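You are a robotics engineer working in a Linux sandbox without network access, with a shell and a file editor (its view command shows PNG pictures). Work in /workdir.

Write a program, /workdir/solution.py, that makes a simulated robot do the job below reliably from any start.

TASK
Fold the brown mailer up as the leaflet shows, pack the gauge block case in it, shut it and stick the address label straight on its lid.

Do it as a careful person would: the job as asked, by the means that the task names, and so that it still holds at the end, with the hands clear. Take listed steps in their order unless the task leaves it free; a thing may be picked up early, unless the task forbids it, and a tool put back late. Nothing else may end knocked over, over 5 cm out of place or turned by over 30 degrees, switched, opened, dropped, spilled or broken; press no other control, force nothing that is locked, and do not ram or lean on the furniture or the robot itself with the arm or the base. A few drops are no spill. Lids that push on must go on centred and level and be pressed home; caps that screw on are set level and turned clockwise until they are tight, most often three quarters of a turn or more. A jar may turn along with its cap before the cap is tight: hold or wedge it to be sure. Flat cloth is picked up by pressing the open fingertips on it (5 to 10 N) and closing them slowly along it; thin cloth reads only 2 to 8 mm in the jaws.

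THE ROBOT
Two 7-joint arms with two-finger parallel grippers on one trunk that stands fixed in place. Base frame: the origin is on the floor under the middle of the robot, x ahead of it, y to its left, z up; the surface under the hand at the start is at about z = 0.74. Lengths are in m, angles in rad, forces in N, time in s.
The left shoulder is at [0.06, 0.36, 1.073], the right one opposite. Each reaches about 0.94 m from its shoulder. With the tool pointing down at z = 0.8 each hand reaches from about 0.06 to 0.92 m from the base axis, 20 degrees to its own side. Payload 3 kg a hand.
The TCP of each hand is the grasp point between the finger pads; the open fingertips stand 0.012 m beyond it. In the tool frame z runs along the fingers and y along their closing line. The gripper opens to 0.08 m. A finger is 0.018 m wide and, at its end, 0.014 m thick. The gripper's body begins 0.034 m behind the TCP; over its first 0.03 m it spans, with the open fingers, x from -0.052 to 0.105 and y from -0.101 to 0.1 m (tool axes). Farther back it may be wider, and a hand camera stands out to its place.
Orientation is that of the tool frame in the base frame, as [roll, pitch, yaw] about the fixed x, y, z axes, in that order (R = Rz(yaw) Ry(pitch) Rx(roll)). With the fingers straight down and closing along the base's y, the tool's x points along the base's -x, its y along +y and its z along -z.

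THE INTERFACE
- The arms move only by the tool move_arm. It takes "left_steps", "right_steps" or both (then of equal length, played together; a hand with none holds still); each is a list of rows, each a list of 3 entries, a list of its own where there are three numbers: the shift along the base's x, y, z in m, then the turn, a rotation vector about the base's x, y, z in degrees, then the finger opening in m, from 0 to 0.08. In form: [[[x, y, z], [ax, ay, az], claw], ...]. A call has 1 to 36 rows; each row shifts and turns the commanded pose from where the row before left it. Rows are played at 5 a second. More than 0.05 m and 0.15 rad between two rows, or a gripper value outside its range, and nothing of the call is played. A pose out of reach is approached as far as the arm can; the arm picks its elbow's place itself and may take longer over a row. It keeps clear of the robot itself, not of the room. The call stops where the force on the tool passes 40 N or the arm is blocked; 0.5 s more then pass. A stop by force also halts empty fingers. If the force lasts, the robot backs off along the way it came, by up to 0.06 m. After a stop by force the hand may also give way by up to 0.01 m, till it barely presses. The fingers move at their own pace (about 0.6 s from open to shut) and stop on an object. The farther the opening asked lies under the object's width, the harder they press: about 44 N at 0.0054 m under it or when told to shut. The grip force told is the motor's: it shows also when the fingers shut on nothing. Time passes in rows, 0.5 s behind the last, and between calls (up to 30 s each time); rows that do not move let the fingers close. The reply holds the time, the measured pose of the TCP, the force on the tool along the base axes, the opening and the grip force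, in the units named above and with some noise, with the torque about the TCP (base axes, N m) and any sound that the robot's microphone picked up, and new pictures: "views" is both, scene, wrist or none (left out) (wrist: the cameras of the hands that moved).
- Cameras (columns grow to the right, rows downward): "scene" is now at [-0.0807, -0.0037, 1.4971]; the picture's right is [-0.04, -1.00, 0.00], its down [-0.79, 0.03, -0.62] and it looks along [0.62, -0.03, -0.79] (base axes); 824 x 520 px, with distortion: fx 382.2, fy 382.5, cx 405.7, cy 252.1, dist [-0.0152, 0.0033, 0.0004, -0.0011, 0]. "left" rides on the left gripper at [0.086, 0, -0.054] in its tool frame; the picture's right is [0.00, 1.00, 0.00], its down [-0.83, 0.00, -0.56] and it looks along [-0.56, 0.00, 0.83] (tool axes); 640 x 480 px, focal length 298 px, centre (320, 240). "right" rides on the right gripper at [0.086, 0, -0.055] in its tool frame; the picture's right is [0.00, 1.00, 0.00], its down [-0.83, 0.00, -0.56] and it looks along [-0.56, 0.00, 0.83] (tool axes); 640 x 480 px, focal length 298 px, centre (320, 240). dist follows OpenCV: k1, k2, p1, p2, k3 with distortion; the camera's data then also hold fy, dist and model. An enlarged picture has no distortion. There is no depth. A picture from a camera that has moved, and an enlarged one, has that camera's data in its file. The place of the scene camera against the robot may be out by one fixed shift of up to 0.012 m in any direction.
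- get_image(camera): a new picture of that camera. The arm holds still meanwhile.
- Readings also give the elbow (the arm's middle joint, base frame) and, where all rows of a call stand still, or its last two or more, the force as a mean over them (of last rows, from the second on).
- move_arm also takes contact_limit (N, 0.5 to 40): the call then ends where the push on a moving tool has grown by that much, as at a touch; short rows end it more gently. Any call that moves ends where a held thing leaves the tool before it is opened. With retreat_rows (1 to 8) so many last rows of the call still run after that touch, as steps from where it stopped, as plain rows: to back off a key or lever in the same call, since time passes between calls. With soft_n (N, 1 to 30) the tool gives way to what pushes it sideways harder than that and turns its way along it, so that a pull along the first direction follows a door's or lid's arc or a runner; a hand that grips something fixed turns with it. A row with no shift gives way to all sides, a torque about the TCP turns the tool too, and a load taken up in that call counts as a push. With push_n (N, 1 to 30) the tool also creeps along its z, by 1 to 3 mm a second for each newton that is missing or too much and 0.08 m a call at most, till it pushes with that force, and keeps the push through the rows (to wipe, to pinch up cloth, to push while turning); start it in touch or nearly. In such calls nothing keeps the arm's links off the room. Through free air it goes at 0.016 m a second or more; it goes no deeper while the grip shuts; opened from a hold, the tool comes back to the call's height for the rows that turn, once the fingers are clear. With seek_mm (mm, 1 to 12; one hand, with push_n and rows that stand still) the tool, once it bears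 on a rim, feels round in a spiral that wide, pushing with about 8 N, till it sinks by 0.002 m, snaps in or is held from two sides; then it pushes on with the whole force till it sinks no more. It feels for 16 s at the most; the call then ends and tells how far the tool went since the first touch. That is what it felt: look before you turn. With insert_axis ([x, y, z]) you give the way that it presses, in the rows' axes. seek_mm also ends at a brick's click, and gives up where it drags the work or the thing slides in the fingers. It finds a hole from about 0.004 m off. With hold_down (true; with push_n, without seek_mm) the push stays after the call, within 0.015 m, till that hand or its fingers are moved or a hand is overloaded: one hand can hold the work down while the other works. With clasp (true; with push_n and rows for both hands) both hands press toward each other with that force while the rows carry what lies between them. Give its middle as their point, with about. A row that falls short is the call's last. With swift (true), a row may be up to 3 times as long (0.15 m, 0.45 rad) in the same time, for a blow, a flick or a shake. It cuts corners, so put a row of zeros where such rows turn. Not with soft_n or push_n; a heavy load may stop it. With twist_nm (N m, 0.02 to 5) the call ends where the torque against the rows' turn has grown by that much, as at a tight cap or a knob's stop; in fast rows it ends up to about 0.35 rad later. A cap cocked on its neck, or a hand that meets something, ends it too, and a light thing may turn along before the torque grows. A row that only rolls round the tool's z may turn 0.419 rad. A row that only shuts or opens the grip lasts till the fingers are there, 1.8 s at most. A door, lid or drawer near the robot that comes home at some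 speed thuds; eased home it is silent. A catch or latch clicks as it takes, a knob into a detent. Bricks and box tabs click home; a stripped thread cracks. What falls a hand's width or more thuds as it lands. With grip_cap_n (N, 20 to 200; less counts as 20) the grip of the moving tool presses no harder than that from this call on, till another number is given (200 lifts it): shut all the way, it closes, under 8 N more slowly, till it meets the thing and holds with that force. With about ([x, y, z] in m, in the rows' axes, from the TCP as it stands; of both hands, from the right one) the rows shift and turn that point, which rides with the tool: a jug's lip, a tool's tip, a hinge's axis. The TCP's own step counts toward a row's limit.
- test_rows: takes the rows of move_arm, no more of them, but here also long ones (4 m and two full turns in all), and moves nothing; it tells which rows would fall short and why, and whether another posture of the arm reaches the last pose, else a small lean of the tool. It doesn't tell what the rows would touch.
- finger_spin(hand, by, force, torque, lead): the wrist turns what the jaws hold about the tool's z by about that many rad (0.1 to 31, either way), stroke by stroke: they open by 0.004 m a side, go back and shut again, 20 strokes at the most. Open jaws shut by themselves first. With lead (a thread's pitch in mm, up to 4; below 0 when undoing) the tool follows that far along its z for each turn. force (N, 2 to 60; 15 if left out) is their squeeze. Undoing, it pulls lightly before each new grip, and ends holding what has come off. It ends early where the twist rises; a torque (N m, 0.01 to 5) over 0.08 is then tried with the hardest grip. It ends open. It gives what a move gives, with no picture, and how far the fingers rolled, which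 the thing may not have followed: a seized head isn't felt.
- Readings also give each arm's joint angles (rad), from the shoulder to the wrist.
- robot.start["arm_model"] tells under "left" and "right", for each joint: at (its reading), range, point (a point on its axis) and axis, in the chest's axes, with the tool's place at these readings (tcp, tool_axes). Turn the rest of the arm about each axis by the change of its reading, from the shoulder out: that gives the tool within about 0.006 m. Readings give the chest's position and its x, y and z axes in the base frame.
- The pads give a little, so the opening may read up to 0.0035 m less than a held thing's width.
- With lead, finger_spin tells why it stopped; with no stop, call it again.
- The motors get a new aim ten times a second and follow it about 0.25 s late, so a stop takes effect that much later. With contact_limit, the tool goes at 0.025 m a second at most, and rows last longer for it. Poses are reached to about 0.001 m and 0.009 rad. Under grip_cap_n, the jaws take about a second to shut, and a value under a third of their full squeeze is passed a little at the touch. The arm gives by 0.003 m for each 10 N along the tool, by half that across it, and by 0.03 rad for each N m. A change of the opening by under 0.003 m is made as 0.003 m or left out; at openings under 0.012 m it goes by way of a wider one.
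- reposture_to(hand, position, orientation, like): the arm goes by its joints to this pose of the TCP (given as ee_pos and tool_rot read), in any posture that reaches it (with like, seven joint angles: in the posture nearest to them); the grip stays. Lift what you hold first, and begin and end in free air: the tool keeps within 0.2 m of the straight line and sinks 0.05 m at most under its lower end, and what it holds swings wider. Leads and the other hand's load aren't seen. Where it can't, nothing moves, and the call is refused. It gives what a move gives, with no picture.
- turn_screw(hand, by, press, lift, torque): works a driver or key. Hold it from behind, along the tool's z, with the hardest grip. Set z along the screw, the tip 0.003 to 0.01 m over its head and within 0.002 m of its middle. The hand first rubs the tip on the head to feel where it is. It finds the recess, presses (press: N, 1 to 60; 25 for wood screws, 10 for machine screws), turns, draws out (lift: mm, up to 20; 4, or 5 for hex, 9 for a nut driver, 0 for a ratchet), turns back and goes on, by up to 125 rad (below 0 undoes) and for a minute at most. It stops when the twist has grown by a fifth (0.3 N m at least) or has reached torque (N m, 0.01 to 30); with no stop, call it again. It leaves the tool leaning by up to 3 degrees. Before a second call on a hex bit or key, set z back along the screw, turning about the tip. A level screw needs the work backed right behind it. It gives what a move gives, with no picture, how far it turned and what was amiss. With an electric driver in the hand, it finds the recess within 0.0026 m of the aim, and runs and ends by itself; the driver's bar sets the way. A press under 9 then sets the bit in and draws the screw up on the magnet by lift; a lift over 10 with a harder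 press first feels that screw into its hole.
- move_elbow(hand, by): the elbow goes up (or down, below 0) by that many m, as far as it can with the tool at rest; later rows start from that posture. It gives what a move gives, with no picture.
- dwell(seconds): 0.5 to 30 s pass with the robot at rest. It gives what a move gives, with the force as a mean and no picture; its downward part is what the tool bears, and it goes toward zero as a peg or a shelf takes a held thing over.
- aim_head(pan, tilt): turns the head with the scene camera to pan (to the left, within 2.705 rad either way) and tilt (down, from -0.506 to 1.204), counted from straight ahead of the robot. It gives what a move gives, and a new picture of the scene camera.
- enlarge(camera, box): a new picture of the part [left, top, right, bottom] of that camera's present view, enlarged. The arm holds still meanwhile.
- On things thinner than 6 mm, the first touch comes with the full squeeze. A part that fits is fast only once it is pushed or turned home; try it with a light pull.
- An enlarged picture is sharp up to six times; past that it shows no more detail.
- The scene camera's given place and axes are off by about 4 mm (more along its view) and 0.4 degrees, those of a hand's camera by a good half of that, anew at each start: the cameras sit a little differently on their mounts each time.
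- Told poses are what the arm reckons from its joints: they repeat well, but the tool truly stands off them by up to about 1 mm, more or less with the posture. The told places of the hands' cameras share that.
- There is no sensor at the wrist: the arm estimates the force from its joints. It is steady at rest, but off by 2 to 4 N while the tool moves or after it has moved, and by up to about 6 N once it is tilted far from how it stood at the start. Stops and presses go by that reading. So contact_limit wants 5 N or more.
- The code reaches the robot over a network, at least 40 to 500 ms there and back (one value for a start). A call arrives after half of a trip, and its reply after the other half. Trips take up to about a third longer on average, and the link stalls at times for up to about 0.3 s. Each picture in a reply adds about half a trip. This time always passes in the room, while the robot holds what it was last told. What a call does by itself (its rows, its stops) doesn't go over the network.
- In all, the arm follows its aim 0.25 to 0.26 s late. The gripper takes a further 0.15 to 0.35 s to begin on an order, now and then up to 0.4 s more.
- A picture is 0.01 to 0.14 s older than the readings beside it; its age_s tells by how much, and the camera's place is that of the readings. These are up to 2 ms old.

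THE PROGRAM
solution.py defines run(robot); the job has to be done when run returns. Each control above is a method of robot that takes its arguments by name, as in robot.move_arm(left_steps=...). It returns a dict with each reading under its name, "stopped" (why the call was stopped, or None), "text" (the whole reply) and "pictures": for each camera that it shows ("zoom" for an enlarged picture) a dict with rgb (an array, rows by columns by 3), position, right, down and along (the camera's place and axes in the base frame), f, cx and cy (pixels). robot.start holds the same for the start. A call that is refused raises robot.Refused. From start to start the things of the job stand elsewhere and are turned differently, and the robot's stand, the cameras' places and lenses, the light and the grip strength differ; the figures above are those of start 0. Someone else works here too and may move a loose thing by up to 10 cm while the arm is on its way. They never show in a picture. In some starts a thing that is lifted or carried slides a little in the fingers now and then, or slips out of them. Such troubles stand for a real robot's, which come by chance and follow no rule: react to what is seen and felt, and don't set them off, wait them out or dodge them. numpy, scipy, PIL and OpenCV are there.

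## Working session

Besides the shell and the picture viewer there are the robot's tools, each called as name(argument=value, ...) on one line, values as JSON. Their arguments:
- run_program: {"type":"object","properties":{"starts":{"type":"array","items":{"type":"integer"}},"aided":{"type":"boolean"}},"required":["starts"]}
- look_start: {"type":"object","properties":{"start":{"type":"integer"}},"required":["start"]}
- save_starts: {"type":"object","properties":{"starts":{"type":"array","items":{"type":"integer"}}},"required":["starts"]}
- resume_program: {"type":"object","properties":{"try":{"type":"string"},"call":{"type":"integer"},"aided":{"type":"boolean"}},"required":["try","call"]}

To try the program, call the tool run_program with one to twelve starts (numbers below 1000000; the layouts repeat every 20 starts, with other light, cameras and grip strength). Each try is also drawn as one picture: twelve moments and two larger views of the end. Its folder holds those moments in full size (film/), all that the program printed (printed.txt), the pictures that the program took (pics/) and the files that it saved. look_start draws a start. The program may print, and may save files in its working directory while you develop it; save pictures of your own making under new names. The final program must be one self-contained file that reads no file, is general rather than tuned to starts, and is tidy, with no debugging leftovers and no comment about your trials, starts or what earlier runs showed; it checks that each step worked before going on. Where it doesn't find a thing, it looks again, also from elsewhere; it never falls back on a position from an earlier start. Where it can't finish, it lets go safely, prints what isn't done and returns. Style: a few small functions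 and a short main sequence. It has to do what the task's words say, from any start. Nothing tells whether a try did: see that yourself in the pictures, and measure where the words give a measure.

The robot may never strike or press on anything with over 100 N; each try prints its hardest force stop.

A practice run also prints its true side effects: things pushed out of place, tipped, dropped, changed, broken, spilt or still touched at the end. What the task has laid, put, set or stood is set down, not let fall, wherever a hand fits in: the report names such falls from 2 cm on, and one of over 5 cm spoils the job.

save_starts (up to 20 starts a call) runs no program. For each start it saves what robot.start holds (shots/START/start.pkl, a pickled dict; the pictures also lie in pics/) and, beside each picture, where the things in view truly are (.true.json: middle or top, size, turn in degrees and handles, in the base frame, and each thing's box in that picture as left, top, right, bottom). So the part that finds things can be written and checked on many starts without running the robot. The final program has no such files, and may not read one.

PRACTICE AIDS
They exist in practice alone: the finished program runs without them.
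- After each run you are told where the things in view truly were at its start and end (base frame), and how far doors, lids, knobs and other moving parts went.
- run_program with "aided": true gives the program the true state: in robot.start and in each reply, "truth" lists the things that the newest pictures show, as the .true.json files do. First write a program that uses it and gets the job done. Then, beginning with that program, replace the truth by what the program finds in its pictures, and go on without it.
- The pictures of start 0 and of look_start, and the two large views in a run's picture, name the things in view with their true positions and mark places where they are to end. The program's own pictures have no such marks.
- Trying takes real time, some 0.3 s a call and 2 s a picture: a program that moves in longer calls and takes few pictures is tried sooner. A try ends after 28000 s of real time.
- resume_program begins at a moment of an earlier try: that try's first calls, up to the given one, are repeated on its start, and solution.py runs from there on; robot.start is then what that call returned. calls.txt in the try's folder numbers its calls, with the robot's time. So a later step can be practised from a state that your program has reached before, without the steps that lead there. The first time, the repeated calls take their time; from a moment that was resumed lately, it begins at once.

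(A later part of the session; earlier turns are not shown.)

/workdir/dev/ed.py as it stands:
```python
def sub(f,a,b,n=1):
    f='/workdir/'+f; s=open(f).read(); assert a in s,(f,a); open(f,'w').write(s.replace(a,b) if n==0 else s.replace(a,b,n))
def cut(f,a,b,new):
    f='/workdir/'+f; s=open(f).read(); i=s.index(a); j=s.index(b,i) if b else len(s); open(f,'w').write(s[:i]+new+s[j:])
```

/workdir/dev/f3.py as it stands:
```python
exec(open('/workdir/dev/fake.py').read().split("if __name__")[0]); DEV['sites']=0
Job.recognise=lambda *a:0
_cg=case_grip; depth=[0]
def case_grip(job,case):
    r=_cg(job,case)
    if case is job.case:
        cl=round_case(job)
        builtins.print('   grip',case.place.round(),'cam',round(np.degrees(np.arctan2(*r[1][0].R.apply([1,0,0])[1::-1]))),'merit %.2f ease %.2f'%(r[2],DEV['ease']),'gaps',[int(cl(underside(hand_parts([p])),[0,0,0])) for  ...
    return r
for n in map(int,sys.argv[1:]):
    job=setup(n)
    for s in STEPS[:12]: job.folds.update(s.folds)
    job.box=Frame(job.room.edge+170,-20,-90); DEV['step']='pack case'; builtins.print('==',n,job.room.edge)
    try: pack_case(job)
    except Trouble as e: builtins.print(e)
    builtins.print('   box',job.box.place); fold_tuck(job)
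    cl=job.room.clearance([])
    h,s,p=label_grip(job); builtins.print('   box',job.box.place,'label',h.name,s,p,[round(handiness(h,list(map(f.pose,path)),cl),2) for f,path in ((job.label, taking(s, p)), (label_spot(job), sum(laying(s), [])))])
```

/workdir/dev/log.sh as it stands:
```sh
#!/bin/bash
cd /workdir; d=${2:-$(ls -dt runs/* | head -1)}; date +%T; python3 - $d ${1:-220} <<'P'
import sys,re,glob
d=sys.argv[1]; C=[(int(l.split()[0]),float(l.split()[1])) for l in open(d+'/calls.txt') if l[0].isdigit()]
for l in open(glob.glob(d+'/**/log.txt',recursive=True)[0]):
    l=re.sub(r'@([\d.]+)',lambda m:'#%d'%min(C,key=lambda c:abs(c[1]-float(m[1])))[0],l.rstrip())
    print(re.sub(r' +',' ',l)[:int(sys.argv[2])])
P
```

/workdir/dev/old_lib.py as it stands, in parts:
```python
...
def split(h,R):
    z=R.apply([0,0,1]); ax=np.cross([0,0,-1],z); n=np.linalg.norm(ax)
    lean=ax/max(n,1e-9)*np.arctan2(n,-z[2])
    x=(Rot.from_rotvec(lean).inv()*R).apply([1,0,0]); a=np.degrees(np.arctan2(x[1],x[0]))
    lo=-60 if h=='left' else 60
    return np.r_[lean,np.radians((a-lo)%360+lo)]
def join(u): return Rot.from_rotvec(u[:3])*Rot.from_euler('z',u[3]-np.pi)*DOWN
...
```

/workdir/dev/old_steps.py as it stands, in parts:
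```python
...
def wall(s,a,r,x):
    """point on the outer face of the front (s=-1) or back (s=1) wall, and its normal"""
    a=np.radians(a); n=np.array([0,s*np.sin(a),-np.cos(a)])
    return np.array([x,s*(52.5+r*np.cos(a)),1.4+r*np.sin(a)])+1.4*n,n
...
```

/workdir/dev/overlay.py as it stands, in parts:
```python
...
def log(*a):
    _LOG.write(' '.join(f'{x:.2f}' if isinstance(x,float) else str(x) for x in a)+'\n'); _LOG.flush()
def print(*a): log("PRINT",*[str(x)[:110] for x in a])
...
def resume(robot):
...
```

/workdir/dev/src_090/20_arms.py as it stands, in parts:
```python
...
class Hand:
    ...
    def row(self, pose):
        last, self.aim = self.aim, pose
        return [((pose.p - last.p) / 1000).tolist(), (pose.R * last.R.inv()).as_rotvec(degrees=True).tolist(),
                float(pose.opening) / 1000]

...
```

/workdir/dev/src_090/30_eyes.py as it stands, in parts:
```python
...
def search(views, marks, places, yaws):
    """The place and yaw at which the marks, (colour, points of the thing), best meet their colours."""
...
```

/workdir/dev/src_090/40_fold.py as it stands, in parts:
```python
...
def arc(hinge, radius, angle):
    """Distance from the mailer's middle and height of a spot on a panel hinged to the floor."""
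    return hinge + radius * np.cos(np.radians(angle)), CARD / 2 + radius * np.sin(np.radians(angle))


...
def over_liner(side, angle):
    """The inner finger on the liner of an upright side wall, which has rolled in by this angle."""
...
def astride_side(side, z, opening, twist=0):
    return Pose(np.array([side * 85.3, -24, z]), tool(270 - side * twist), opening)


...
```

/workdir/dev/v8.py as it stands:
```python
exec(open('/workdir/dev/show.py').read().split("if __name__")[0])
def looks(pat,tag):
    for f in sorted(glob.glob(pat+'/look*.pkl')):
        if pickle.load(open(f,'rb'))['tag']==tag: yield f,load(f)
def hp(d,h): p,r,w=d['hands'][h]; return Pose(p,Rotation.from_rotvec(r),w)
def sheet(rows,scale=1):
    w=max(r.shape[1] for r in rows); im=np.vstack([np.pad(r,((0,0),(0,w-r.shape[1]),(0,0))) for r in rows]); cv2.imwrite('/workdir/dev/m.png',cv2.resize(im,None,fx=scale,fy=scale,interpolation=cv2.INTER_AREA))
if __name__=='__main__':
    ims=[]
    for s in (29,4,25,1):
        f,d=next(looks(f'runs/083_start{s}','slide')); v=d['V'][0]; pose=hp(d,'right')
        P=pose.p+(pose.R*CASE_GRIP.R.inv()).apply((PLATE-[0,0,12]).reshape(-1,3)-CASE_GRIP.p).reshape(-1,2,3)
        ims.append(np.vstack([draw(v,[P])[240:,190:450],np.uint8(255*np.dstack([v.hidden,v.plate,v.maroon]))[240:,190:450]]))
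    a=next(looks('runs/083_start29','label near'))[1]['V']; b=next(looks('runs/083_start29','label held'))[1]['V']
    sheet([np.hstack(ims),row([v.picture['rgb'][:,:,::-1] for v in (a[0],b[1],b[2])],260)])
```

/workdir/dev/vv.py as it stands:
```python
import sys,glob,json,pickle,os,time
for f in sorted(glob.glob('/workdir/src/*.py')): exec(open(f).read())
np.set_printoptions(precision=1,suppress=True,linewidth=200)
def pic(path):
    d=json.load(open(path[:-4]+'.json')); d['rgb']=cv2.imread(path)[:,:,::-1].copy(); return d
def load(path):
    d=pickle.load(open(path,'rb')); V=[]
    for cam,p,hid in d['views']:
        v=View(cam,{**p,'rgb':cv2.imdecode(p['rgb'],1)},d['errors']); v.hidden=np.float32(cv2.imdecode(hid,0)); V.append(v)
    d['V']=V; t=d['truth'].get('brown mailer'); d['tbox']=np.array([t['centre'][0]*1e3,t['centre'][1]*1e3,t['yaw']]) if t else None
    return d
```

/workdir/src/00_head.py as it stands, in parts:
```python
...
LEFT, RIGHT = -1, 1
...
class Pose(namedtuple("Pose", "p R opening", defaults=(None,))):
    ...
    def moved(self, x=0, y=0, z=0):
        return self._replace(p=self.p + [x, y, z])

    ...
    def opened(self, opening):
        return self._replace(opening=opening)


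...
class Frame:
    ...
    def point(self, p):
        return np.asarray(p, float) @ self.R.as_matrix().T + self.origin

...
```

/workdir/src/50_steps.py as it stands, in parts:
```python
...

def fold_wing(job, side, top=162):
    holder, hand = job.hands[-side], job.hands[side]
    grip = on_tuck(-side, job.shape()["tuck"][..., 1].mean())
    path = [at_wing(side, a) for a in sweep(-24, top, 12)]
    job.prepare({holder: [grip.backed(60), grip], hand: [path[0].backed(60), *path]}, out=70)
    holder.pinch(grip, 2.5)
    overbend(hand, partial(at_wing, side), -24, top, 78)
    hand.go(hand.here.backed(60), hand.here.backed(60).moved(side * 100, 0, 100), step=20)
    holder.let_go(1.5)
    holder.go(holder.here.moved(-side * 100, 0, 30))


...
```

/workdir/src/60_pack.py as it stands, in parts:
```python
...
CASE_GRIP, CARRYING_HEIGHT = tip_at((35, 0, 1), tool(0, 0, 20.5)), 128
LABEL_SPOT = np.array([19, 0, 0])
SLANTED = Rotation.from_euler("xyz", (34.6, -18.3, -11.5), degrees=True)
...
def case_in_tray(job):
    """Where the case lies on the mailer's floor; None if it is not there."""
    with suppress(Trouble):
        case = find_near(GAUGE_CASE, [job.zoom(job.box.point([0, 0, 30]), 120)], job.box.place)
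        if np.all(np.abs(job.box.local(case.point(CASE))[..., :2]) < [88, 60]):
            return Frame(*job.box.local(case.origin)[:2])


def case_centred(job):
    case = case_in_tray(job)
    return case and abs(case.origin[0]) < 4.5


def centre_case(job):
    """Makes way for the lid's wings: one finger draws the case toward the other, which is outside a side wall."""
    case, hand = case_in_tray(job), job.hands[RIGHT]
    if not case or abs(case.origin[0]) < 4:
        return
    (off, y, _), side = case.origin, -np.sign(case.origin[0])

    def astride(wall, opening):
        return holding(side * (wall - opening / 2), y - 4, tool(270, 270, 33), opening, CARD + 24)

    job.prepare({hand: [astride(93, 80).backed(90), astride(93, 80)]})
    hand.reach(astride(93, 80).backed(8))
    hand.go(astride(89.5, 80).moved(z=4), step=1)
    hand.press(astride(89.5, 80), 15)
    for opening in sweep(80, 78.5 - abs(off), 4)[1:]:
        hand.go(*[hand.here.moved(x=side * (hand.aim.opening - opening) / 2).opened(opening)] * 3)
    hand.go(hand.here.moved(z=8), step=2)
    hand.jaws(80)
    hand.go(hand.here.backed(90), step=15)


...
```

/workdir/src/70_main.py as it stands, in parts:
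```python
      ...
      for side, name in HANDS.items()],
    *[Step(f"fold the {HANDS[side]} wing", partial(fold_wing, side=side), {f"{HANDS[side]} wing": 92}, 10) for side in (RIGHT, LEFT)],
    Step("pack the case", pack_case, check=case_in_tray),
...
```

```bash
cd /workdir && for s in 111 110 109 112 114; do echo == $s; dev/log.sh 110 runs/091_start$s | grep -B8 "roll .* wall: " | grep "heard\|stopped\|roll" | sed 's/stopped in //'; done; for s in 118 103; do dev/log.sh 150 runs/091_start$s | grep "slide\|pack the\|label on lid"; done; dev/log.sh 200 runs/091_start106 | sed -n 4,12p
```

```text
== 111
#598 >> row 3 (left hand): the held thing left the tool
#612 >> heard: click, click
#625 roll left wall: LOW=89 LWT=86 LIW=93 err [ 1.3 -1.1 0. ] F 26
#650 >> row 2 (right hand): force at 40 N
#652 >> row 15 (right hand): force at 40 N
#657 >> row 3 (right hand): force at 40 N
#662 >> row 4 (right hand): force at 40 N
#667 >> row 4 (right hand): force at 42 N
#672 >> row 4 (right hand): force at 42 N
#685 roll right wall: ROW=90 RWT=70 RIW=107 err [ 1.6 -1.3 -0.2] F 38
== 110
#463 >> row 12 (left hand): the held thing left the tool
#479 >> heard: click, click
#492 roll left wall: LOW=89 LWT=87 LIW=92 err [0.3 0.6 0.2] F 24
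#537 >> row 15 (right hand): the held thing left the tool
#550 >> row 1 (right hand): force at 42 N
#565 >> row 2 (right hand): force at 43 N
#571 >> row 3 (right hand): force at 42 N
#577 >> row 3 (right hand): force at 43 N
#578 >> heard: click, click
#590 roll right wall: ROW=90 RWT=81 RIW=98 err [ 0.9 0.7 -0.6] F 39
== 109
#391 >> row 18 (left hand): the held thing left the tool
#408 >> heard: click, click
#421 roll left wall: LOW=89 LWT=86 LIW=93 err [-0.6 -0.2 -0.6] F 29
#474 >> row 5 (right hand): force at 40 N
#481 >> row 5 (right hand): force at 40 N
#483 >> heard: click, click
#495 roll right wall: ROW=90 RWT=81 RIW=98 err [-0.5 -0.4 -0.3] F 39
== 112
#389 >> row 3 (left hand): force at 42 N
#391 >> heard: click, click
#403 roll left wall: LOW=90 LWT=81 LIW=98 err [-0.9 1.4 0.1] F 38
#448 >> row 12 (right hand): the held thing left the tool
#451 >> row 1 (right hand): the held thing left the tool
#459 >> heard: click, click
#473 roll right wall: ROW=89 RWT=87 RIW=92 err [-1.3 0.7 -0.1] F 24
== 114
 ease roll left wall left 0.23 12
#414 roll left wall: moved err [ 2.8 -1.6 -0.3] F 5
#436 >> row 18 (left hand): the held thing left the tool
#439 >> row 4 (left hand): the held thing left the tool
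#455 >> heard: click, click
#468 roll left wall: LOW=89 LWT=86 LIW=93 err [ 2.7 -1. -0.3] F 27
#491 roll right wall: moved err [ 2.9 -1.1 -0. ] F 4
#519 >> row 1 (right hand): force at 41 N
#521 >> heard: click, click
#533 roll right wall: ROW=90 RWT=80 RIW=99 err [ 3. -1.8 -0.5] F 38
PRINT Trying to pack the case: stopped in row 4 (right hand): the held thing left the tool; the commanded pose is no
 slide 0.00 true [-0.9 0.4 -0.2] 0
 slide 0.00 true [-0.3 0.2 0.8] 39
 label on lid (array([19.3, 19.8]), np.float64(1.0))
 label on lid (array([19. , 19.8]), np.float64(1.1))
 label on lid (array([19. , 19.8]), np.float64(1.1))
 label on lid (array([20. , 19.7]), np.float64(1.1))
 label on lid (array([20. , 19.7]), np.float64(1.1))
 label on lid (array([19.1, 19.8]), np.float64(1.0))
 label on lid (array([19.2, 19.8]), np.float64(1.0))
 label on lid (array([18.7, 20. ]), np.float64(1.1))
 label on lid (array([18.6, 20. ]), np.float64(1.1))
 label on lid (array([18.3, 20. ]), np.float64(1.1))
PRINT Trying to pack the case: stopped in row 7 (right hand): the held thing left the tool; the commanded pose is no
 slide 0.00 true [ 2.2 -0.1 0.4] 0
 slide 0.00 true [ 2.4 1.4 -0.2] 39
 label on lid (array([22., -1.]), np.float64(0.2))
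 label on lid (array([22.7, 2.4]), np.float64(0.1))
located address label [525.9 206. -94.6] err [-0.1 1. 0.4]
shift 8
#46 MOVED gauge block case [0.52, -0.304, 0.752] 168.00 -> [0.47, -0.292, 0.752] 168.00 0 [0.3861, 0.1374, 1.0003] [0.5101, -0.2234, 0.7918]
#46 MOVED gauge block case [0.47, -0.292, 0.752] 168.00 -> [0.428, -0.282, 0.752] 168.00 0 [0.3861, 0.1374, 1.0003] [0.5101, -0.2234, 0.7918]
#57 >> stopped in row 8 (right hand): force at 40 N
PRINT Trying to raise the front wall: stopped in row 8 (right hand): the force on the tool passed its limit at 40 N
 at raise_front:1052 prepare:909 make_room:1398 [ 373. -35. -110.] [-125.5 -91.5 12.9] [ 1.2 -1.8 1.6] [ 59. 220.6 12.3] [-1.4 -1.1 -0.9]
#78 raise front wall: FW=0 err [-0.6 -0.3 0.3] F 13
#104 raise front wall: FW=45 err [-0.5 -0.5 0.1] F 25
```

```bash
cd /workdir && sed -n '645,675p' runs/091_start111/calls.txt | cut -c1-200; ls runs/091_start111/pics | wc -l; cat dev/show.py
```

```text
645 1293.5 s move_arm
646 1299.4 s move_arm
647 1303.6 s move_arm
648 1306.8 s move_arm
649 1308.9 s move_arm
650 1310.0 s move_arm
651 1311.1 s dwell
652 1314.7 s move_arm
653 1315.8 s dwell
654 1319.5 s move_arm
655 1320.9 s move_arm
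656 1322.3 s move_arm
657 1323.7 s move_arm
658 1324.8 s dwell
659 1326.0 s move_arm
660 1327.5 s move_arm
661 1328.9 s move_arm
662 1330.4 s move_arm
663 1331.5 s dwell
664 1332.7 s move_arm
665 1334.2 s move_arm
666 1335.6 s move_arm
667 1337.2 s move_arm
668 1338.4 s dwell
669 1339.6 s move_arm
670 1341.0 s move_arm
671 1342.5 s move_arm
672 1344.1 s move_arm
673 1345.2 s dwell
674 1346.8 s move_arm
675 1348.7 s move_arm
366
# show.py look.pkl [out]: three views with the true shape drawn
exec(open('/workdir/dev/vv.py').read())
def draw(v,slabs,col=(0,255,0),img=None):
    img=v.picture['rgb'][:,:,::-1].copy() if img is None else img
    for s in slabs:
        px=v.project(s)
        for f in (0,1): cv2.polylines(img,[np.int32(np.clip(px[:,f]-.5,-1e4,1e4)*8)],True,col,1,cv2.LINE_AA,3)
    return img
def row(ims,h=480): return np.hstack([cv2.resize(i,(int(i.shape[1]*h/i.shape[0]),h),interpolation=cv2.INTER_AREA) for i in ims])
if __name__=='__main__':
    rows=[]
    for p in sys.argv[1:]:
        d=load(p); F=Frame(*d['tbox']); S=[F.point(s) for s in mailer_shape(d['tfolds']).values()]
        rows.append(row([v.picture['rgb'][:,:,::-1] for v in d['V']]))
    w=max(r.shape[1] for r in rows)
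    cv2.imwrite('/workdir/dev/m.png',np.vstack([np.pad(r,((0,0),(0,w-r.shape[1]),(0,0))) for r in rows]))
```

```bash
cd /workdir && dev/log.sh 220 runs/091_start118 | grep -A14 "shut lid:" ; ls runs/091_start118/film; python3 - <<'E'
import pickle,glob
for f in sorted(glob.glob('runs/091_start118/look*.pkl'))[-24:-14]:
    d=pickle.load(open(f,'rb')); print(f[-10:],d['tag'],d['clock'],d['box'].round(1),d['truth']['brown mailer']['centre'],d['truth']['brown mailer']['yaw'],d['truth']['address label']['centre'])
E
```

```text
#849 shut lid: L=91 TF=88 err [-1.6 0.4 -0.1] F 9
located address label [539.2 258.7 -78.7] err [-1.8 1.7 0.3]
 label left [-1.8 -2.3 44.3] -88.00 272 52 w 0.30
#886 stick label on: moved err [-1.8 0. -0.2] L91+8 0.67 F 16
 label on lid (array([19.3, 19.8]), np.float64(1.0))
END addre [19.8 21.3 51. ] 1.00 3 gauge [ 3.3 8.9 15. ] -7.00 0 L=91 TF=88 FW=89 BW=91
#906 press label down: L=92 err [-1.5 -0.7 -0.3] 0.64 F 11
 label on lid (array([19. , 19.8]), np.float64(1.1))
END addre [20.8 22.3 51. ] 1.00 3 gauge [ 4.3 8.9 15. ] -7.00 0 L=92 TF=88 FW=89 BW=91
 label on lid (array([19. , 19.8]), np.float64(1.1))
END addre [20.8 22.3 51. ] 1.00 3 gauge [ 4.3 8.9 15. ] -7.00 0 L=92 TF=88 FW=89 BW=91
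#926 press label down: L=92 err [-1.3 0.5 -0.2] 0.69 F 12
 label on lid (array([20. , 19.7]), np.float64(1.1))
END addre [19.8 22.3 51. ] 1.00 3 gauge [ 4.3 8.9 15. ] -7.00 0 L=92 TF=88 FW=89 BW=91
 label on lid (array([20. , 19.7]), np.float64(1.1))
00_0s.png
01_40s.png
02_93s.png
03_175s.png
04_353s.png
05_547s.png
06_748s.png
07_979s.png
08_1206s.png
09_1412s.png
10_1617s.png
11_1897s.png
look64.pkl shut lid 1607.0 [476.4  46.4 271.9] [0.478, 0.046, 0.741] -88.0 [0.541, 0.257, 0.815]
look65.pkl recognise address label 1625.3 [476.4  46.4 271.9] [0.478, 0.046, 0.741] -88.0 [0.541, 0.257, 0.815]
look66.pkl confirm stick label on 1649.5 [476.4  46.4 271.9] [0.478, 0.046, 0.741] -88.0 [0.486, 0.026, 0.85]
look67.pkl stick label on 1669.6 [478.2  45.  271.8] [0.48, 0.045, 0.741] -88.0 [0.502, 0.026, 0.791]
look68.pkl label on lid 1669.6 [478.2  45.  271.8] [0.48, 0.045, 0.741] -88.0 [0.502, 0.026, 0.791]
look69.pkl confirm press label down 1680.2 [478.2  45.  271.8] [0.48, 0.045, 0.741] -88.0 [0.502, 0.026, 0.791]
look70.pkl press label down 1711.3 [478.5  45.3 271.7] [0.48, 0.046, 0.741] -88.0 [0.503, 0.026, 0.791]
look71.pkl label on lid 1711.3 [478.5  45.3 271.7] [0.48, 0.046, 0.741] -88.0 [0.503, 0.026, 0.791]
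look72.pkl label on lid 1711.3 [478.5  45.3 271.7] [0.48, 0.046, 0.741] -88.0 [0.503, 0.026, 0.791]
look73.pkl confirm press label down 1723.1 [478.5  45.3 271.7] [0.48, 0.046, 0.741] -88.0 [0.503, 0.026, 0.791]
```

```bash
cd /workdir && python3 - <<'E'
exec(open("/workdir/dev/v8.py").read().split("\nif __name__")[0])
a=load('runs/091_start118/look66.pkl')['V'][0].picture['rgb'][...,::-1]; b=load('runs/091_start118/look68.pkl')['V'][0].picture['rgb'][...,::-1]
c=load('runs/091_start118/look67.pkl')['V']
sheet([row([a,b],400),row([v.picture['rgb'][...,::-1] for v in c[1:]],400)])
E
sed -n '868,886p' runs/091_start118/calls.txt | tr '\n' ';'; dev/log.sh 200 runs/091_start100 | grep "label" | head -3;  grep -c . runs/091_start118/printed.txt
```

```text
868 1637.6 s move_arm;869 1638.4 s move_arm;870 1639.1 s reposture_to;871 1640.0 s move_arm;872 1643.9 s reposture_to;873 1644.7 s move_arm;874 1647.3 s reposture_to;875 1649.5 s move_arm;876 1649.5 s get_image;877 1650.6 s move_arm;878 1655.6 s move_arm;879 1658.5 s move_arm;880 1660.1 s move_arm;881 1663.1 s move_arm;882 1664.9 s move_arm;883 1665.7 s move_arm;884 1668.0 s reposture_to;885 1668.8 s move_arm;886 1669.6 s reposture_to;located address label [559.5 199.8 -58.8] err [0.5 1.8 0.2]
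located address label [559.5 199.8 -58.7] err [0.5 1.8 0.3]
 label left [-0.5 -1.8 38. ] -77.00 -76 52 w 0.30
0
```

View /workdir/dev/m.png

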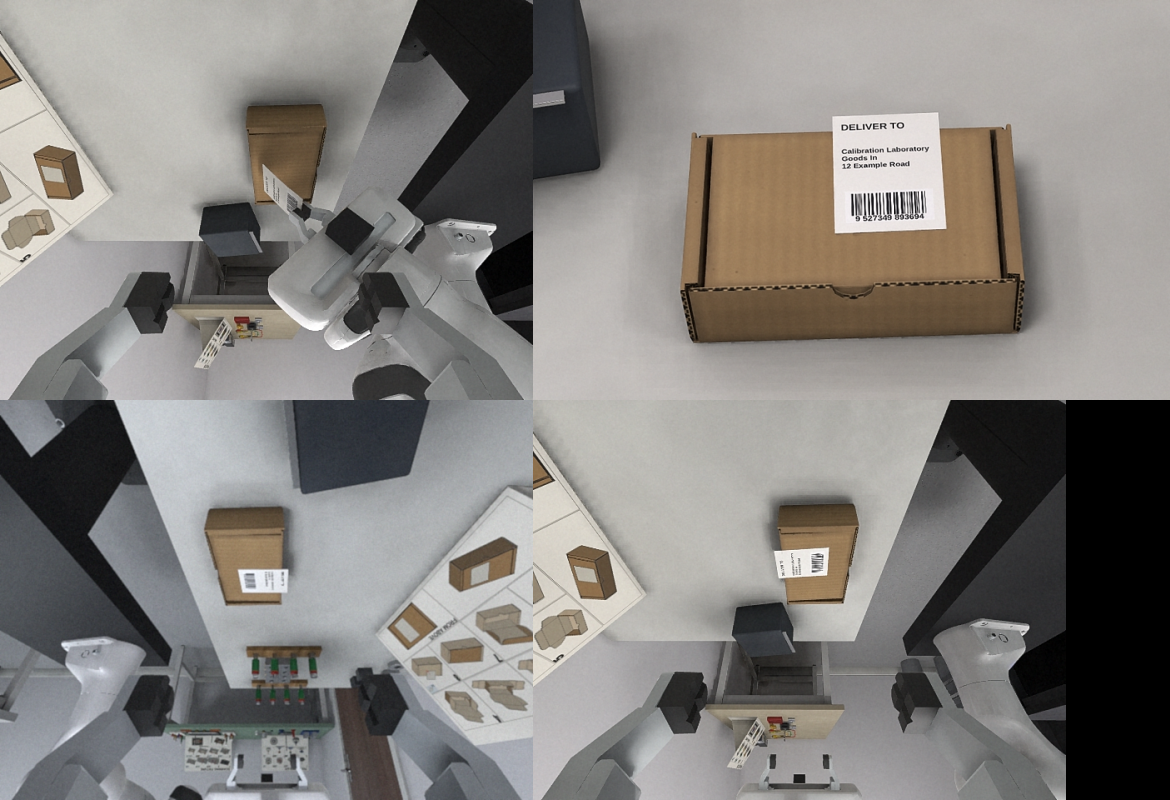

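```bash
cd /workdir && for f in runs/0[789]*/log.txt; do grep -q "END addre" $f && awk -v r=$(basename $(dirname $f)) '/^ +label (left|right)/{h=$0} /END addre/&&h&&!d{print r,h,$0; d=1}' $f; done | sed 's/  */ /g; s/gauge.*//; s/END addre//; s/label //; s/_start/:/' | tail -32; ls dev/f3.py; grep -n "lower = " dev/src_0*/60_pack.py dev/src_0*/*.py | cut -c1-220 | uniq | head
```

```text
085:40 left [-1.7 -2.5 40.4] -73.00 -73 52 w 0.30  [20.8 3.1 51. ] 0.00 3 
085:43 left [-3.1 -2.3 41.6] -77.00 -77 52 w 0.40  [-321. -65.5 256. ] -13.00 90 
088:69 left [-2.2 -2.2 41. ] -75.00 -75 52 w 0.40  [21.1 1.6 50. ] 0.00 3 
088:72 left [-1.2 -2.1 39.4] -73.00 -73 52 w 0.30  [21.4 2.2 50. ] 0.00 3 
088:74 left [-3.2 -2.6 41.8] -80.00 -80 52 w 0.40  [21.4 0.3 50. ] -1.00 3 
088:76 left [-4.6 -2.1 38.6] -76.00 -77 52 w 0.30  [20.9 1. 50. ] -1.00 3 
090:84 left [-4.2 -1.3 39.4] -73.00 -73 52 w 0.30  [21.5 1.8 50. ] -1.00 3 
090:85 left [-1.7 -2.6 41.9] -89.00 -89 52 w 0.20  [20. 1. 50.] 0.00 3 
090:86 left [ 2.1 1.5 41.4] -66.00 -66 52 w 0.30  [21.4 2.2 50. ] 1.00 3 
090:87 left [-1.9 -1.5 44.5] -91.00 -90 52 w 0.50  [22. 1.8 50. ] 1.00 3 
090:88 left [ 1.5 2.4 42.2] -68.00 -69 52 w 0.50  [21. 1.2 50. ] 0.00 1 
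090:90 left [-1. -1.7 41.2] -70.00 -70 52 w 0.30  [19.6 2. 50. ] 0.00 3 
090:97 left [ 2.3 2.9 45.7] -80.00 -80 52 w 0.30  [20.1 4.6 50. ] 0.00 3 
090:98 left [-0.5 -0.6 42.1] -82.00 278 52 w 0.20  [21.5 2.4 50. ] 1.00 3 
091:100 left [-0.5 -1.8 38. ] -77.00 -76 52 w 0.30  [19.6 0.3 50. ] 0.00 3 
091:101 left [-2.5 -1.3 43.5] -71.00 -71 52 w 0.30  [21.2 3.6 50. ] 1.00 3 
091:102 left [-3.1 -2.3 42.3] -91.00 -91 52 w 0.40  [23. 2.4 50. ] 1.00 3 
091:103 left [-3.9 -2. 42.1] -72.00 -72 52 w 0.40  [22.4 1.5 50. ] 0.00 3 
091:106 left [ 1.4 1.6 43.3] -66.00 -66 51 w 0.30  [19.6 2.2 51. ] 0.00 0 
091:109 left [-1.5 -2.5 42.2] -80.00 -80 52 w 0.30  [21.6 3. 50. ] 0.00 3 
091:110 left [-1.3 -2.6 41.3] -77.00 -77 52 w 0.30  [19.1 2.8 50. ] 0.00 3 
091:112 left [-3.1 -2.1 43.7] -89.00 -89 52 w 0.40  [21. 1. 50.] 0.00 3 
091:113 left [ 3.5 2. 40.7] -71.00 -71 52 w 0.40  [22.2 2.9 50. ] 0.00 3 
091:118 left [-1.8 -2.3 44.3] -88.00 272 52 w 0.30  [19.8 21.3 51. ] 1.00 3 
dev/f3.py
dev/src_087/60_pack.py:140:    lower = ((-11, 135, 48), (-11, 106, 48), (-11, 99, 48), (-18, 84, 48), (-22, 73, 48), (-23, 66, 48), (-19.5, 68, 62), (-16, 69, 75))
dev/src_089/60_pack.py:150:    lower = ((-11, 135, 48), (-11, 106, 48), (-11, 99, 48), (-18, 84, 48), (-22, 73, 48), (-23, 66, 48), (-19.5, 68, 62), (-16, 69, 75))
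dev/src_090/60_pack.py:189:    lower = ((-11, 135, 48), (-11, 106, 48), (-11, 99, 48), (-18, 84, 48), (-22, 73, 48), (-23, 66, 48), (-19.5, 68, 62), (-16, 69, 75))
dev/src_079/30_eyes.py:57:        follower = np.concatenate([np.roll(np.arange(a, b), -1) for a, b in zip(starts, starts[1:])])
dev/src_084/30_eyes.py:57:        follower = np.concatenate([np.roll(np.arange(a, b), -1) for a, b in zip(starts, starts[1:])])
dev/src_087/30_eyes.py:57:        follower = np.concatenate([np.roll(np.arange(a, b), -1) for a, b in zip(starts, starts[1:])])
dev/src_087/60_pack.py:140:    lower = ((-11, 135, 48), (-11, 106, 48), (-11, 99, 48), (-18, 84, 48), (-22, 73, 48), (-23, 66, 48), (-19.5, 68, 62), (-16, 69, 75))
dev/src_089/30_eyes.py:57:        follower = np.concatenate([np.roll(np.arange(a, b), -1) for a, b in zip(starts, starts[1:])])
dev/src_089/60_pack.py:150:    lower = ((-11, 135, 48), (-11, 106, 48), (-11, 99, 48), (-18, 84, 48), (-22, 73, 48), (-23, 66, 48), (-19.5, 68, 62), (-16, 69, 75))
dev/src_090/30_eyes.py:57:        follower = np.concatenate([np.roll(np.arange(a, b), -1) for a, b in zip(starts, starts[1:])])
```

```bash
cd /workdir && python3 - <<'E'
import glob,re
out=[]
for f in sorted(glob.glob('runs/08[58]*/log.txt')+glob.glob('runs/09*/log.txt')):
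    stops=0; clicks=0; left=0
    for l in open(f):
        if 'force at' in l: stops+=1
        if 'left the tool' in l: left+=1
        if 'heard' in l: clicks+=l.count('click')
        m=re.search(r'roll (left|right) wall: (.OW=\d+) .WT=(\d+) .IW=(\d+).* F (\d+)',l)
        if m: out.append(f"{f[5:8]}:{f.split('start')[1].split('/')[0]}{m[1][0]} {m[3]} s{stops} l{left} c{clicks} F{m[5]}")
        if re.search(r'^@[\d.]+ [a-z ]+: ',l) and '>>' not in l: stops=clicks=left=0
print(len(out)); print(' | '.join(o for o in out if ' s0 ' not in o or ' c2' not in o or int(o.split('F')[-1])>32))
print(sum(' l0' in o for o in out), ' | '.join(o[4:] for o in out if ' l0' in o and ' s0 ' in o))
E
sed -n '636,650p' runs/091_start111/calls.txt | tr '\n' ';'; ls runs/091_start111/state*| tr '\n' ' ' | sed 's/runs.091_start111.//g'; cat dev/state.py
```

```text
73
088:72r 80 s1 l0 c2 F39 | 090:86r 81 s2 l1 c2 F37 | 090:87r 80 s1 l1 c2 F29 | 090:88l 81 s0 l3 c2 F33 | 090:88r 84 s1 l1 c2 F39 | 090:90r 86 s0 l1 c2 F38 | 090:98l 1 s4 l0 c0 F28 | 091:109r 81 s2 l0 c2 F39 | 091:110r 81 s4 l1 c2 F39 | 091:111r 70 s6 l0 c0 F38 | 091:112l 81 s1 l0 c2 F38 | 091:114r 80 s1 l0 c2 F38
29 40r 86 s0 l0 c2 F23 | 42r 87 s0 l0 c2 F28 | 43r 83 s0 l0 c2 F25 | 61l 86 s0 l0 c2 F25 | 69l 79 s0 l0 c2 F27 | 69r 86 s0 l0 c2 F25 | 71r 80 s0 l0 c2 F23 | 73l 82 s0 l0 c2 F22 | 74r 87 s0 l0 c2 F24 | 75r 88 s0 l0 c2 F26 | 76r 86 s0 l0 c2 F27 | 79r 86 s0 l0 c2 F27 | 80l 87 s0 l0 c2 F24 | 80r 85 s0 l0 c2 F23 | 84l 85 s0 l0 c2 F21 | 84r 85 s0 l0 c2 F25 | 85r 88 s0 l0 c2 F28 | 86l 83 s0 l0 c2 F26 | 97r 88 s0 l0 c2 F27 | 100r 85 s0 l0 c2 F25 | 101r 84 s0 l0 c2 F22 | 103l 86 s0 l0 c2 F28 | 103r 87 s0 l0 c2 F23
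636 1270.4 s move_arm;637 1272.0 s move_arm;638 1273.0 s move_arm;639 1275.5 s move_arm;640 1276.5 s move_arm;641 1279.0 s move_arm;642 1282.6 s move_arm;643 1288.2 s move_arm;644 1291.9 s move_arm;645 1293.5 s move_arm;646 1299.4 s move_arm;647 1303.6 s move_arm;648 1306.8 s move_arm;649 1308.9 s move_arm;650 1310.0 s move_arm;state_1029.5.pkl state_1066.7.pkl state_1119.7.pkl state_1158.7.pkl state_1255.3.pkl state_131.1.pkl state_1365.4.pkl state_1415.2.pkl state_1464.0.pkl state_1500.6.pkl state_1550.5.pkl state_1557.1.pkl state_1596.5.pkl state_1660.7.pkl state_1726.2.pkl state_1790.9.pkl state_193.0.pkl state_279.9.pkl state_365.5.pkl state_436.0.pkl state_482.1.pkl state_529.3.pkl state_568.2.pkl state_623.8.pkl state_661.9.pkl state_719.6.pkl state_757.6.pkl state_805.6.pkl state_843.4.pkl state_881.1.pkl state_935.2.pkl state_978.6.pkl import sys,glob,pickle,base64
a=sys.argv[1].split(':'); d=glob.glob(f'/workdir/runs/{int(a[0]):03d}_'+('start'+a[1] if a[1:] else '*'))[0]
t=[float(l.split()[1]) for l in open(d+'/calls.txt') if l.split()[0]==sys.argv[2]][0]
f=max((float(x.split('state_')[1][:-4]),x) for x in glob.glob(d+'/**/state_*.pkl',recursive=True) if float(x.split('state_')[1][:-4])<=t+.2)[1]
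s=pickle.load(open(f,'rb')); s['arm_model']=pickle.load(open('/workdir/shots/0/start.pkl','rb'))['arm_model']
print(f'STATES[{t}]=',repr(sys.argv[1]),',',base64.b64encode(pickle.dumps(s)))
```

```bash
cd /workdir && python3 - <<'E'
import sys; sys.path.insert(0,'dev')
from ed import *
sub('src/50_steps.py','def fold_wing(job, side, top=162):','def fold_wing(job, side, top=157):')
sub('src/70_main.py','wing": 92}','wing": 91}')
cut('src/60_pack.py','def case_centred(job):','    def astride','''def off_centre(case):
    """How far to the right the case lies where the lid's wings come down."""
    return case.point([0, -26, 0])[0]


def case_centred(job):
    case = case_in_tray(job)
    return case and abs(off_centre(case)) < 5.5


def centre_case(job):
    """Makes way for the lid's wings: one finger draws the case toward the other, which is outside a side wall."""
    case, hand = case_in_tray(job), job.hands[RIGHT]
    if not case or abs(off_centre(case)) < 4.5:
        return
    y, side = case.origin[1], -np.sign(off_centre(case))

''')
sub('src/60_pack.py','sweep(80, 78.5 - abs(off), 4)[1:]','sweep(80, 80 - 0.8 * abs(off_centre(case)), 4)[1:]')
sub('src/60_pack.py','LABEL_SPOT = np.array([19, 0, 0])','LABEL_SPOT = np.array([19, -5, 0])')
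E
dev/mk.sh 91:111 645 <<'E'
def run(robot):
    job=resume(robot); side=RIGHT; hand=job.hands[side]; holder=job.hands[-side]; at=partial(at_side,side)
    DEV['verbose']=True; DEV['show']=['right wall','right rim','right liner','right front ear','right back ear']
    roll = [at(*arc(88, np.interp(a, [54, 110], [83, 76]), a)) for a in sweep(58, 110, 4)]
    roll += [over_liner(side, a) for a in sweep(60, 115, 5)]
    close = [astride_side(side, np.interp(w, [24, 48], [36, roll[-1].p[2]]), w).moved(x=side * (4.7 - w / 2))
             for w in sweep(44, 24, 4) for _ in range(3)]
    hand.aim=hand.aim.opened(48)
    for k in range(0,len(roll),3): hand.go(*roll[k:k+3])
    for k in range(0,len(close),3): hand.go(*close[k:k+3],yielding=True)
    at, go = partial(astride_side, hand.side), partial(hand.go, yielding=True)
    go(at(24, 24),step=3); go(*[at(24, 16)] * 3); go(*[at(24, 10)] * 3)
    for w in (7,4,13,8.5,5.5):
        go(*[at(24, w)] * 4)
        with suppress(Trouble):
            for z in (20,17,15): go(at(z,w),step=1)
        go(at(24,w),step=2)
        if job.link.clicks>=2: break
E
```

```text
(no output)
```

resume_program(try="091_start111", call=645, aided=true)

```text
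start 111: the program ran to its end; ended at 1349 s after 46 calls; force stops 3, the hardest at 41 N; side effects: mailer front is still touched; mailer right side is still touched; mailer right inner is still touched; picture: runs/092_start111/film.png
truly, at the start (base frame, m): brown mailer middle [0.491, -0.011, 0.741], turned 74.0 degrees; gauge block case middle [0.521, -0.216, 0.752], turned 39.0 degrees; brown mailer inside top [0.487, -0.01, 0.743], turned 74.0 degrees; address label middle [0.581, 0.273, 0.815], turned -62.0 degrees; large round plug gauge middle [0.592, -0.357, 0.786], turned -90.0 degrees; triangle plug gauge middle [0.536, -0.357, 0.786], turned -90.0 degrees; label feeder middle [0.619, 0.294, 0.777], turned -62.0 degrees; brown mailer left front ear middle [0.533, -0.136, 0.741], turned to -0.0 degrees (shut 90.0, open 0.0); small round plug gauge middle [0.48, -0.357, 0.786], turned -90.0 degrees; gauge holder middle [0.508, -0.357, 0.748], turned -90.0 degrees; brown mailer front wall middle [0.564, -0.033, 0.741], turned to 0.0 degrees (shut 90.0, open 0.0); brown mailer left inner wall middle [0.443, -0.172, 0.741], turned to 0.0 degrees (shut 90.0, open 0.0); brown mailer left wall top middle [0.451, -0.146, 0.741], turned to 0.0 degrees (shut 90.0, open 0.0); square plug gauge middle [0.424, -0.357, 0.786], turned -90.0 degrees; brown mailer right inner wall middle [0.538, 0.15, 0.741], turned to 0.0 degrees (shut 90.0, open 0.0); brown mailer left outer wall middle [0.459, -0.12, 0.741], turned to -0.0 degrees (shut 90.0, open 0.0)
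truly, at the end (base frame, m): brown mailer middle [0.441, 0.008, 0.743], turned -87.0 degrees; gauge block case middle [0.521, -0.216, 0.752], turned 39.0 degrees; address label middle [0.581, 0.273, 0.815], turned -62.0 degrees; brown mailer right front ear middle [0.416, -0.078, 0.767], turned to 89.5 degrees (shut 90.0, open 0.0); brown mailer right outer wall middle [0.446, -0.08, 0.769], turned to 89.8 degrees (shut 90.0, open 0.0); brown mailer right inner wall middle [0.445, -0.073, 0.771], turned to 106.7 degrees (shut 90.0, open 0.0); brown mailer right wall top middle [0.445, -0.076, 0.794], turned to 73.5 degrees (shut 90.0, open 0.0); brown mailer front wall middle [0.389, 0.006, 0.767], turned to 90.2 degrees (shut 90.0, open 0.0); brown mailer right back ear middle [0.476, -0.075, 0.768], turned to 89.5 degrees (shut 90.0, open 0.0); brown mailer back wall middle [0.494, 0.011, 0.768], turned to 88.5 degrees (shut 90.0, open 0.0); brown mailer left lid wing middle [0.491, 0.107, 0.843], turned to 0.0 degrees (shut 90.0, open 0.0); brown mailer lid middle [0.496, 0.012, 0.843], turned to 0.1 degrees (shut 90.0, open 0.0); brown mailer tuck flap middle [0.498, 0.013, 0.914], turned to 0.8 degrees (shut 90.0, open 0.0); square plug gauge middle [0.424, -0.357, 0.786], turned -90.0 degrees; small round plug gauge middle [0.48, -0.357, 0.786], turned -90.0 degrees; gauge holder middle [0.508, -0.357, 0.748], turned -90.0 degrees
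truly, parts that move: brown mailer left front ear turns from 90 (shut) to 0 (open) degrees: -0 at the start, -36.3 to 151 on the way, 89.5 at the end; brown mailer front wall turns from 90 (shut) to 0 (open) degrees: 0 at the start, -0.1 to 148.7 on the way, 90.2 at the end; brown mailer left inner wall turns from 90 (shut) to 0 (open) degrees: 0 at the start, -0.1 to 129.7 on the way, 102.6 at the end; brown mailer left wall top turns from 90 (shut) to 0 (open) degrees: 0 at the start, -0.6 to 79.1 on the way, 76.3 at the end; brown mailer right inner wall turns from 90 (shut) to 0 (open) degrees: 0 at the start, 0 to 108.9 on the way, 106.7 at the end; brown mailer left outer wall turns from 90 (shut) to 0 (open) degrees: -0 at the start, -0 to 90.6 on the way, 89.6 at the end; brown mailer right wall top turns from 90 (shut) to 0 (open) degrees: 0 at the start, 0 to 99 on the way, 73.5 at the end; brown mailer lid turns from 90 (shut) to 0 (open) degrees: -0 at the start, -0 to 7.2 on the way, 0.1 at the end
```

```bash
cd /workdir; dev/log.sh 170 runs/092_start111 | sed 's/ROW=/W/; s/RWT=/T/; s/RIW=/I/; s/RFE=/fe/; s/RBE=/be/'
```

```text
03:18:33
 #647 r [159.1 -23.5 87.9] f [0.1 1.3 1.4] w 47.60 W35 T50 I15 fe90 be88 [442. 11. -87.]
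 #648 r [143.2 -23.9 92. ] f [0.1 1. 1.6] w 47.60 W45 T54 I15 fe90 be88 [442. 11. -87.]
 #649 r [126.5 -24. 92.3] f [-0.4 2.6 2.6] w 47.90 W55 T58 I15 fe90 be88 [442. 11. -87.]
 #650 r [110.3 -23.8 88.8] f [-1.4 1. 2.5] w 47.90 W66 T62 I15 fe90 be88 [442. 11. -87.]
 #651 r [ 88.7 -24.1 86.1] f [-1.3 1.1 2.6] w 47.90 W85 T55 I12 fe90 be89 [442. 11. -87.]
 #652 r [ 81.4 -23.6 76.8] f [-1.4 -0. 3.9] w 47.90 W89 T63 I14 fe90 be89 [442. 11. -87.]
 #653 r [ 77.7 -23.9 64.5] f [-1. 0.2 4.6] w 47.90 W90 T78 I14 fe90 be90 [442. 11. -87.]
 #654 r [ 77.9 -23.9 57.5] f [-1.5 0.6 4.3] w 47.90 W90 T90 I14 fe90 be90 [442. 11. -87.]
 #655 r [ 78. -23.9 52. ] f [-1.9 -0.4 4.8] w 47.90 W90 T99 I14 fe90 be90 [442. 11. -87.]
 #656 r [ 69.6 -23.8 49. ] f [2.4 0.9 6. ] w 43.70 W90 T99 I14 fe90 be90 [442. 12. -87.]
 #657 r [ 70.5 -23.5 47.3] f [-1.2 0.2 6.5] w 39.90 W90 T99 I20 fe90 be90 [442. 12. -87.]
 #658 r [ 71.9 -23.8 44.8] f [-5.1 0.8 5. ] w 36.40 W90 T99 I26 fe90 be90 [442. 11. -87.]
 #659 r [ 74.2 -24.1 41.3] f [-5. 1.3 4.5] w 32.90 W90 T99 I35 fe90 be89 [442. 10. -87.]
 #660 r [ 76.2 -24.1 39.1] f [-4. 1.2 4.8] w 28.00 W90 T99 I44 fe89 be89 [442. 10. -87.]
 #661 r [ 78.1 -24.2 36.6] f [-3.7 1.4 4.5] w 24.50 W89 T99 I53 fe89 be89 [442. 10. -87.]
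 #662 r [ 81.4 -24.1 30.8] f [-12.7 1.5 16.8] w 26.20 W89 T99 I59 fe89 be89 [442. 10. -87.]
 #663 r [ 80.7 -25. 31.1] f [-13.1 -0.2 17.5] w 21.00 W89 T98 I61 fe89 be89 [441. 8. -87.]
 #664 r [ 81.1 -25. 31.1] f [-11.9 -0.4 17.6] w 19.90 W89 T95 I66 fe89 be89 [441. 8. -87.]
 #665 r [ 81.1 -25. 31.1] f [-11.6 -0.3 17.6] w 19.90 W89 T94 I66 fe89 be89 [441. 8. -87.]
 #666 r [ 81.2 -25. 31.1] f [-9.9 -1.4 28.1] w 19.90 W89 T94 I67 fe89 be89 [441. 8. -87.]
 #667 r [ 81.2 -25. 31.1] f [-8. -2. 36.1] w 19.90 W89 T94 I67 fe89 be89 [441. 8. -87.]
#668 >> stopped in row 2 (right hand): force at 41 N
 #668 r [ 81.7 -24.9 31.4] f [-1.7 1.8 3.6] w 18.20 W89 T87 I76 fe89 be89 [441. 9. -87.]
 #670 r [ 81.9 -24.4 31.3] f [-5.5 -2.4 20.9] w 18.20 W89 T86 I78 fe89 be89 [441. 8. -87.]
 #671 r [ 81.9 -24.4 31.3] f [-5.6 -2.5 20.6] w 18.20 W89 T86 I78 fe89 be89 [441. 8. -87.]
 #672 r [ 81.7 -24.3 31.3] f [-3.3 -3.6 31.4] w 18.20 W89 T85 I79 fe89 be89 [441. 8. -87.]
 #673 r [ 81.6 -24.1 30.6] f [-1.8 -4.5 37.7] w 18.50 W90 T85 I79 fe89 be89 [441. 8. -87.]
#674 >> stopped in row 2 (right hand): force at 40 N
 #674 r [ 81.8 -23.7 30. ] f [ 1.9 -0.1 3.7] w 16.80 W90 T79 I88 fe90 be90 [441. 9. -87.]
 #676 r [ 83.5 -23.4 29.8] f [ 2.6 1.5 17.1] w 12.30 W90 T70 I104 fe90 be90 [441. 9. -87.]
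 #677 r [ 85. -23.4 30. ] f [-3.3 -0. 1.4] w 14.30 W89 T74 I97 fe89 be89 [441. 7. -87.]
 #678 r [ 83.9 -23.9 23.3] f [-3.1 1.9 10.4] w 15.40 W89 T74 I98 fe89 be89 [441. 8. -87.]
 #679 r [ 83.5 -23.8 20.5] f [-2.4 0.2 12.7] w 15.40 W89 T74 I98 fe89 be89 [441. 8. -87.]
 #680 r [ 83.6 -24. 19.5] f [-1. -0.3 15.7] w 15.70 W89 T73 I99 fe90 be89 [441. 8. -87.]
 #681 r [ 84.4 -24.2 22.1] f [-2.3 1. -1.2] w 14.70 W89 T73 I100 fe89 be89 [441. 7. -87.]
 #682 r [ 85. -23.8 22.6] f [ 1.9 1. -1.4] w 10.50 W90 T70 I108 fe90 be90 [441. 8. -87.]
 #683 r [ 84.7 -23.8 20.7] f [2.2 0.6 1.6] w 10.10 W90 T70 I108 fe90 be90 [441. 9. -87.]
 #684 r [ 84.5 -23.9 19.9] f [ 4. -0.7 8.2] w 10.10 W90 T70 I109 fe90 be90 [441. 9. -87.]
 #685 r [ 84.4 -23.9 19.8] f [ 4.5 -1.4 13.4] w 10.10 W90 T69 I109 fe90 be90 [441. 9. -87.]
 #686 r [ 85.6 -23.8 22.4] f [ 2.2 0.9 -0.7] w 9.50 W90 T73 I108 fe90 be90 [441. 8. -87.]
 #687 r [ 85.6 -24. 22.3] f [ 2.1 1.3 -0.8] w 9.10 W90 T73 I107 fe90 be90 [441. 8. -87.]
 #688 r [ 85.2 -23.7 19.8] f [2.3 0.5 3.5] w 9.10 W90 T73 I107 fe90 be90 [441. 9. -87.]
 #689 r [ 85.2 -23.9 19.8] f [ 4.5 -0.5 10.6] w 9.10 W90 T73 I107 fe90 be90 [441. 9. -87.]
 #690 r [ 85.2 -23.8 19.8] f [ 3.3 -1. 14.9] w 9.10 W90 T73 I107 fe90 be90 [441. 9. -87.]
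 #691 r [ 85.9 -24. 22.2] f [ 1.5 1.4 -1.3] w 9.10 W90 T74 I107 fe90 be90 [441. 8. -87.]
```

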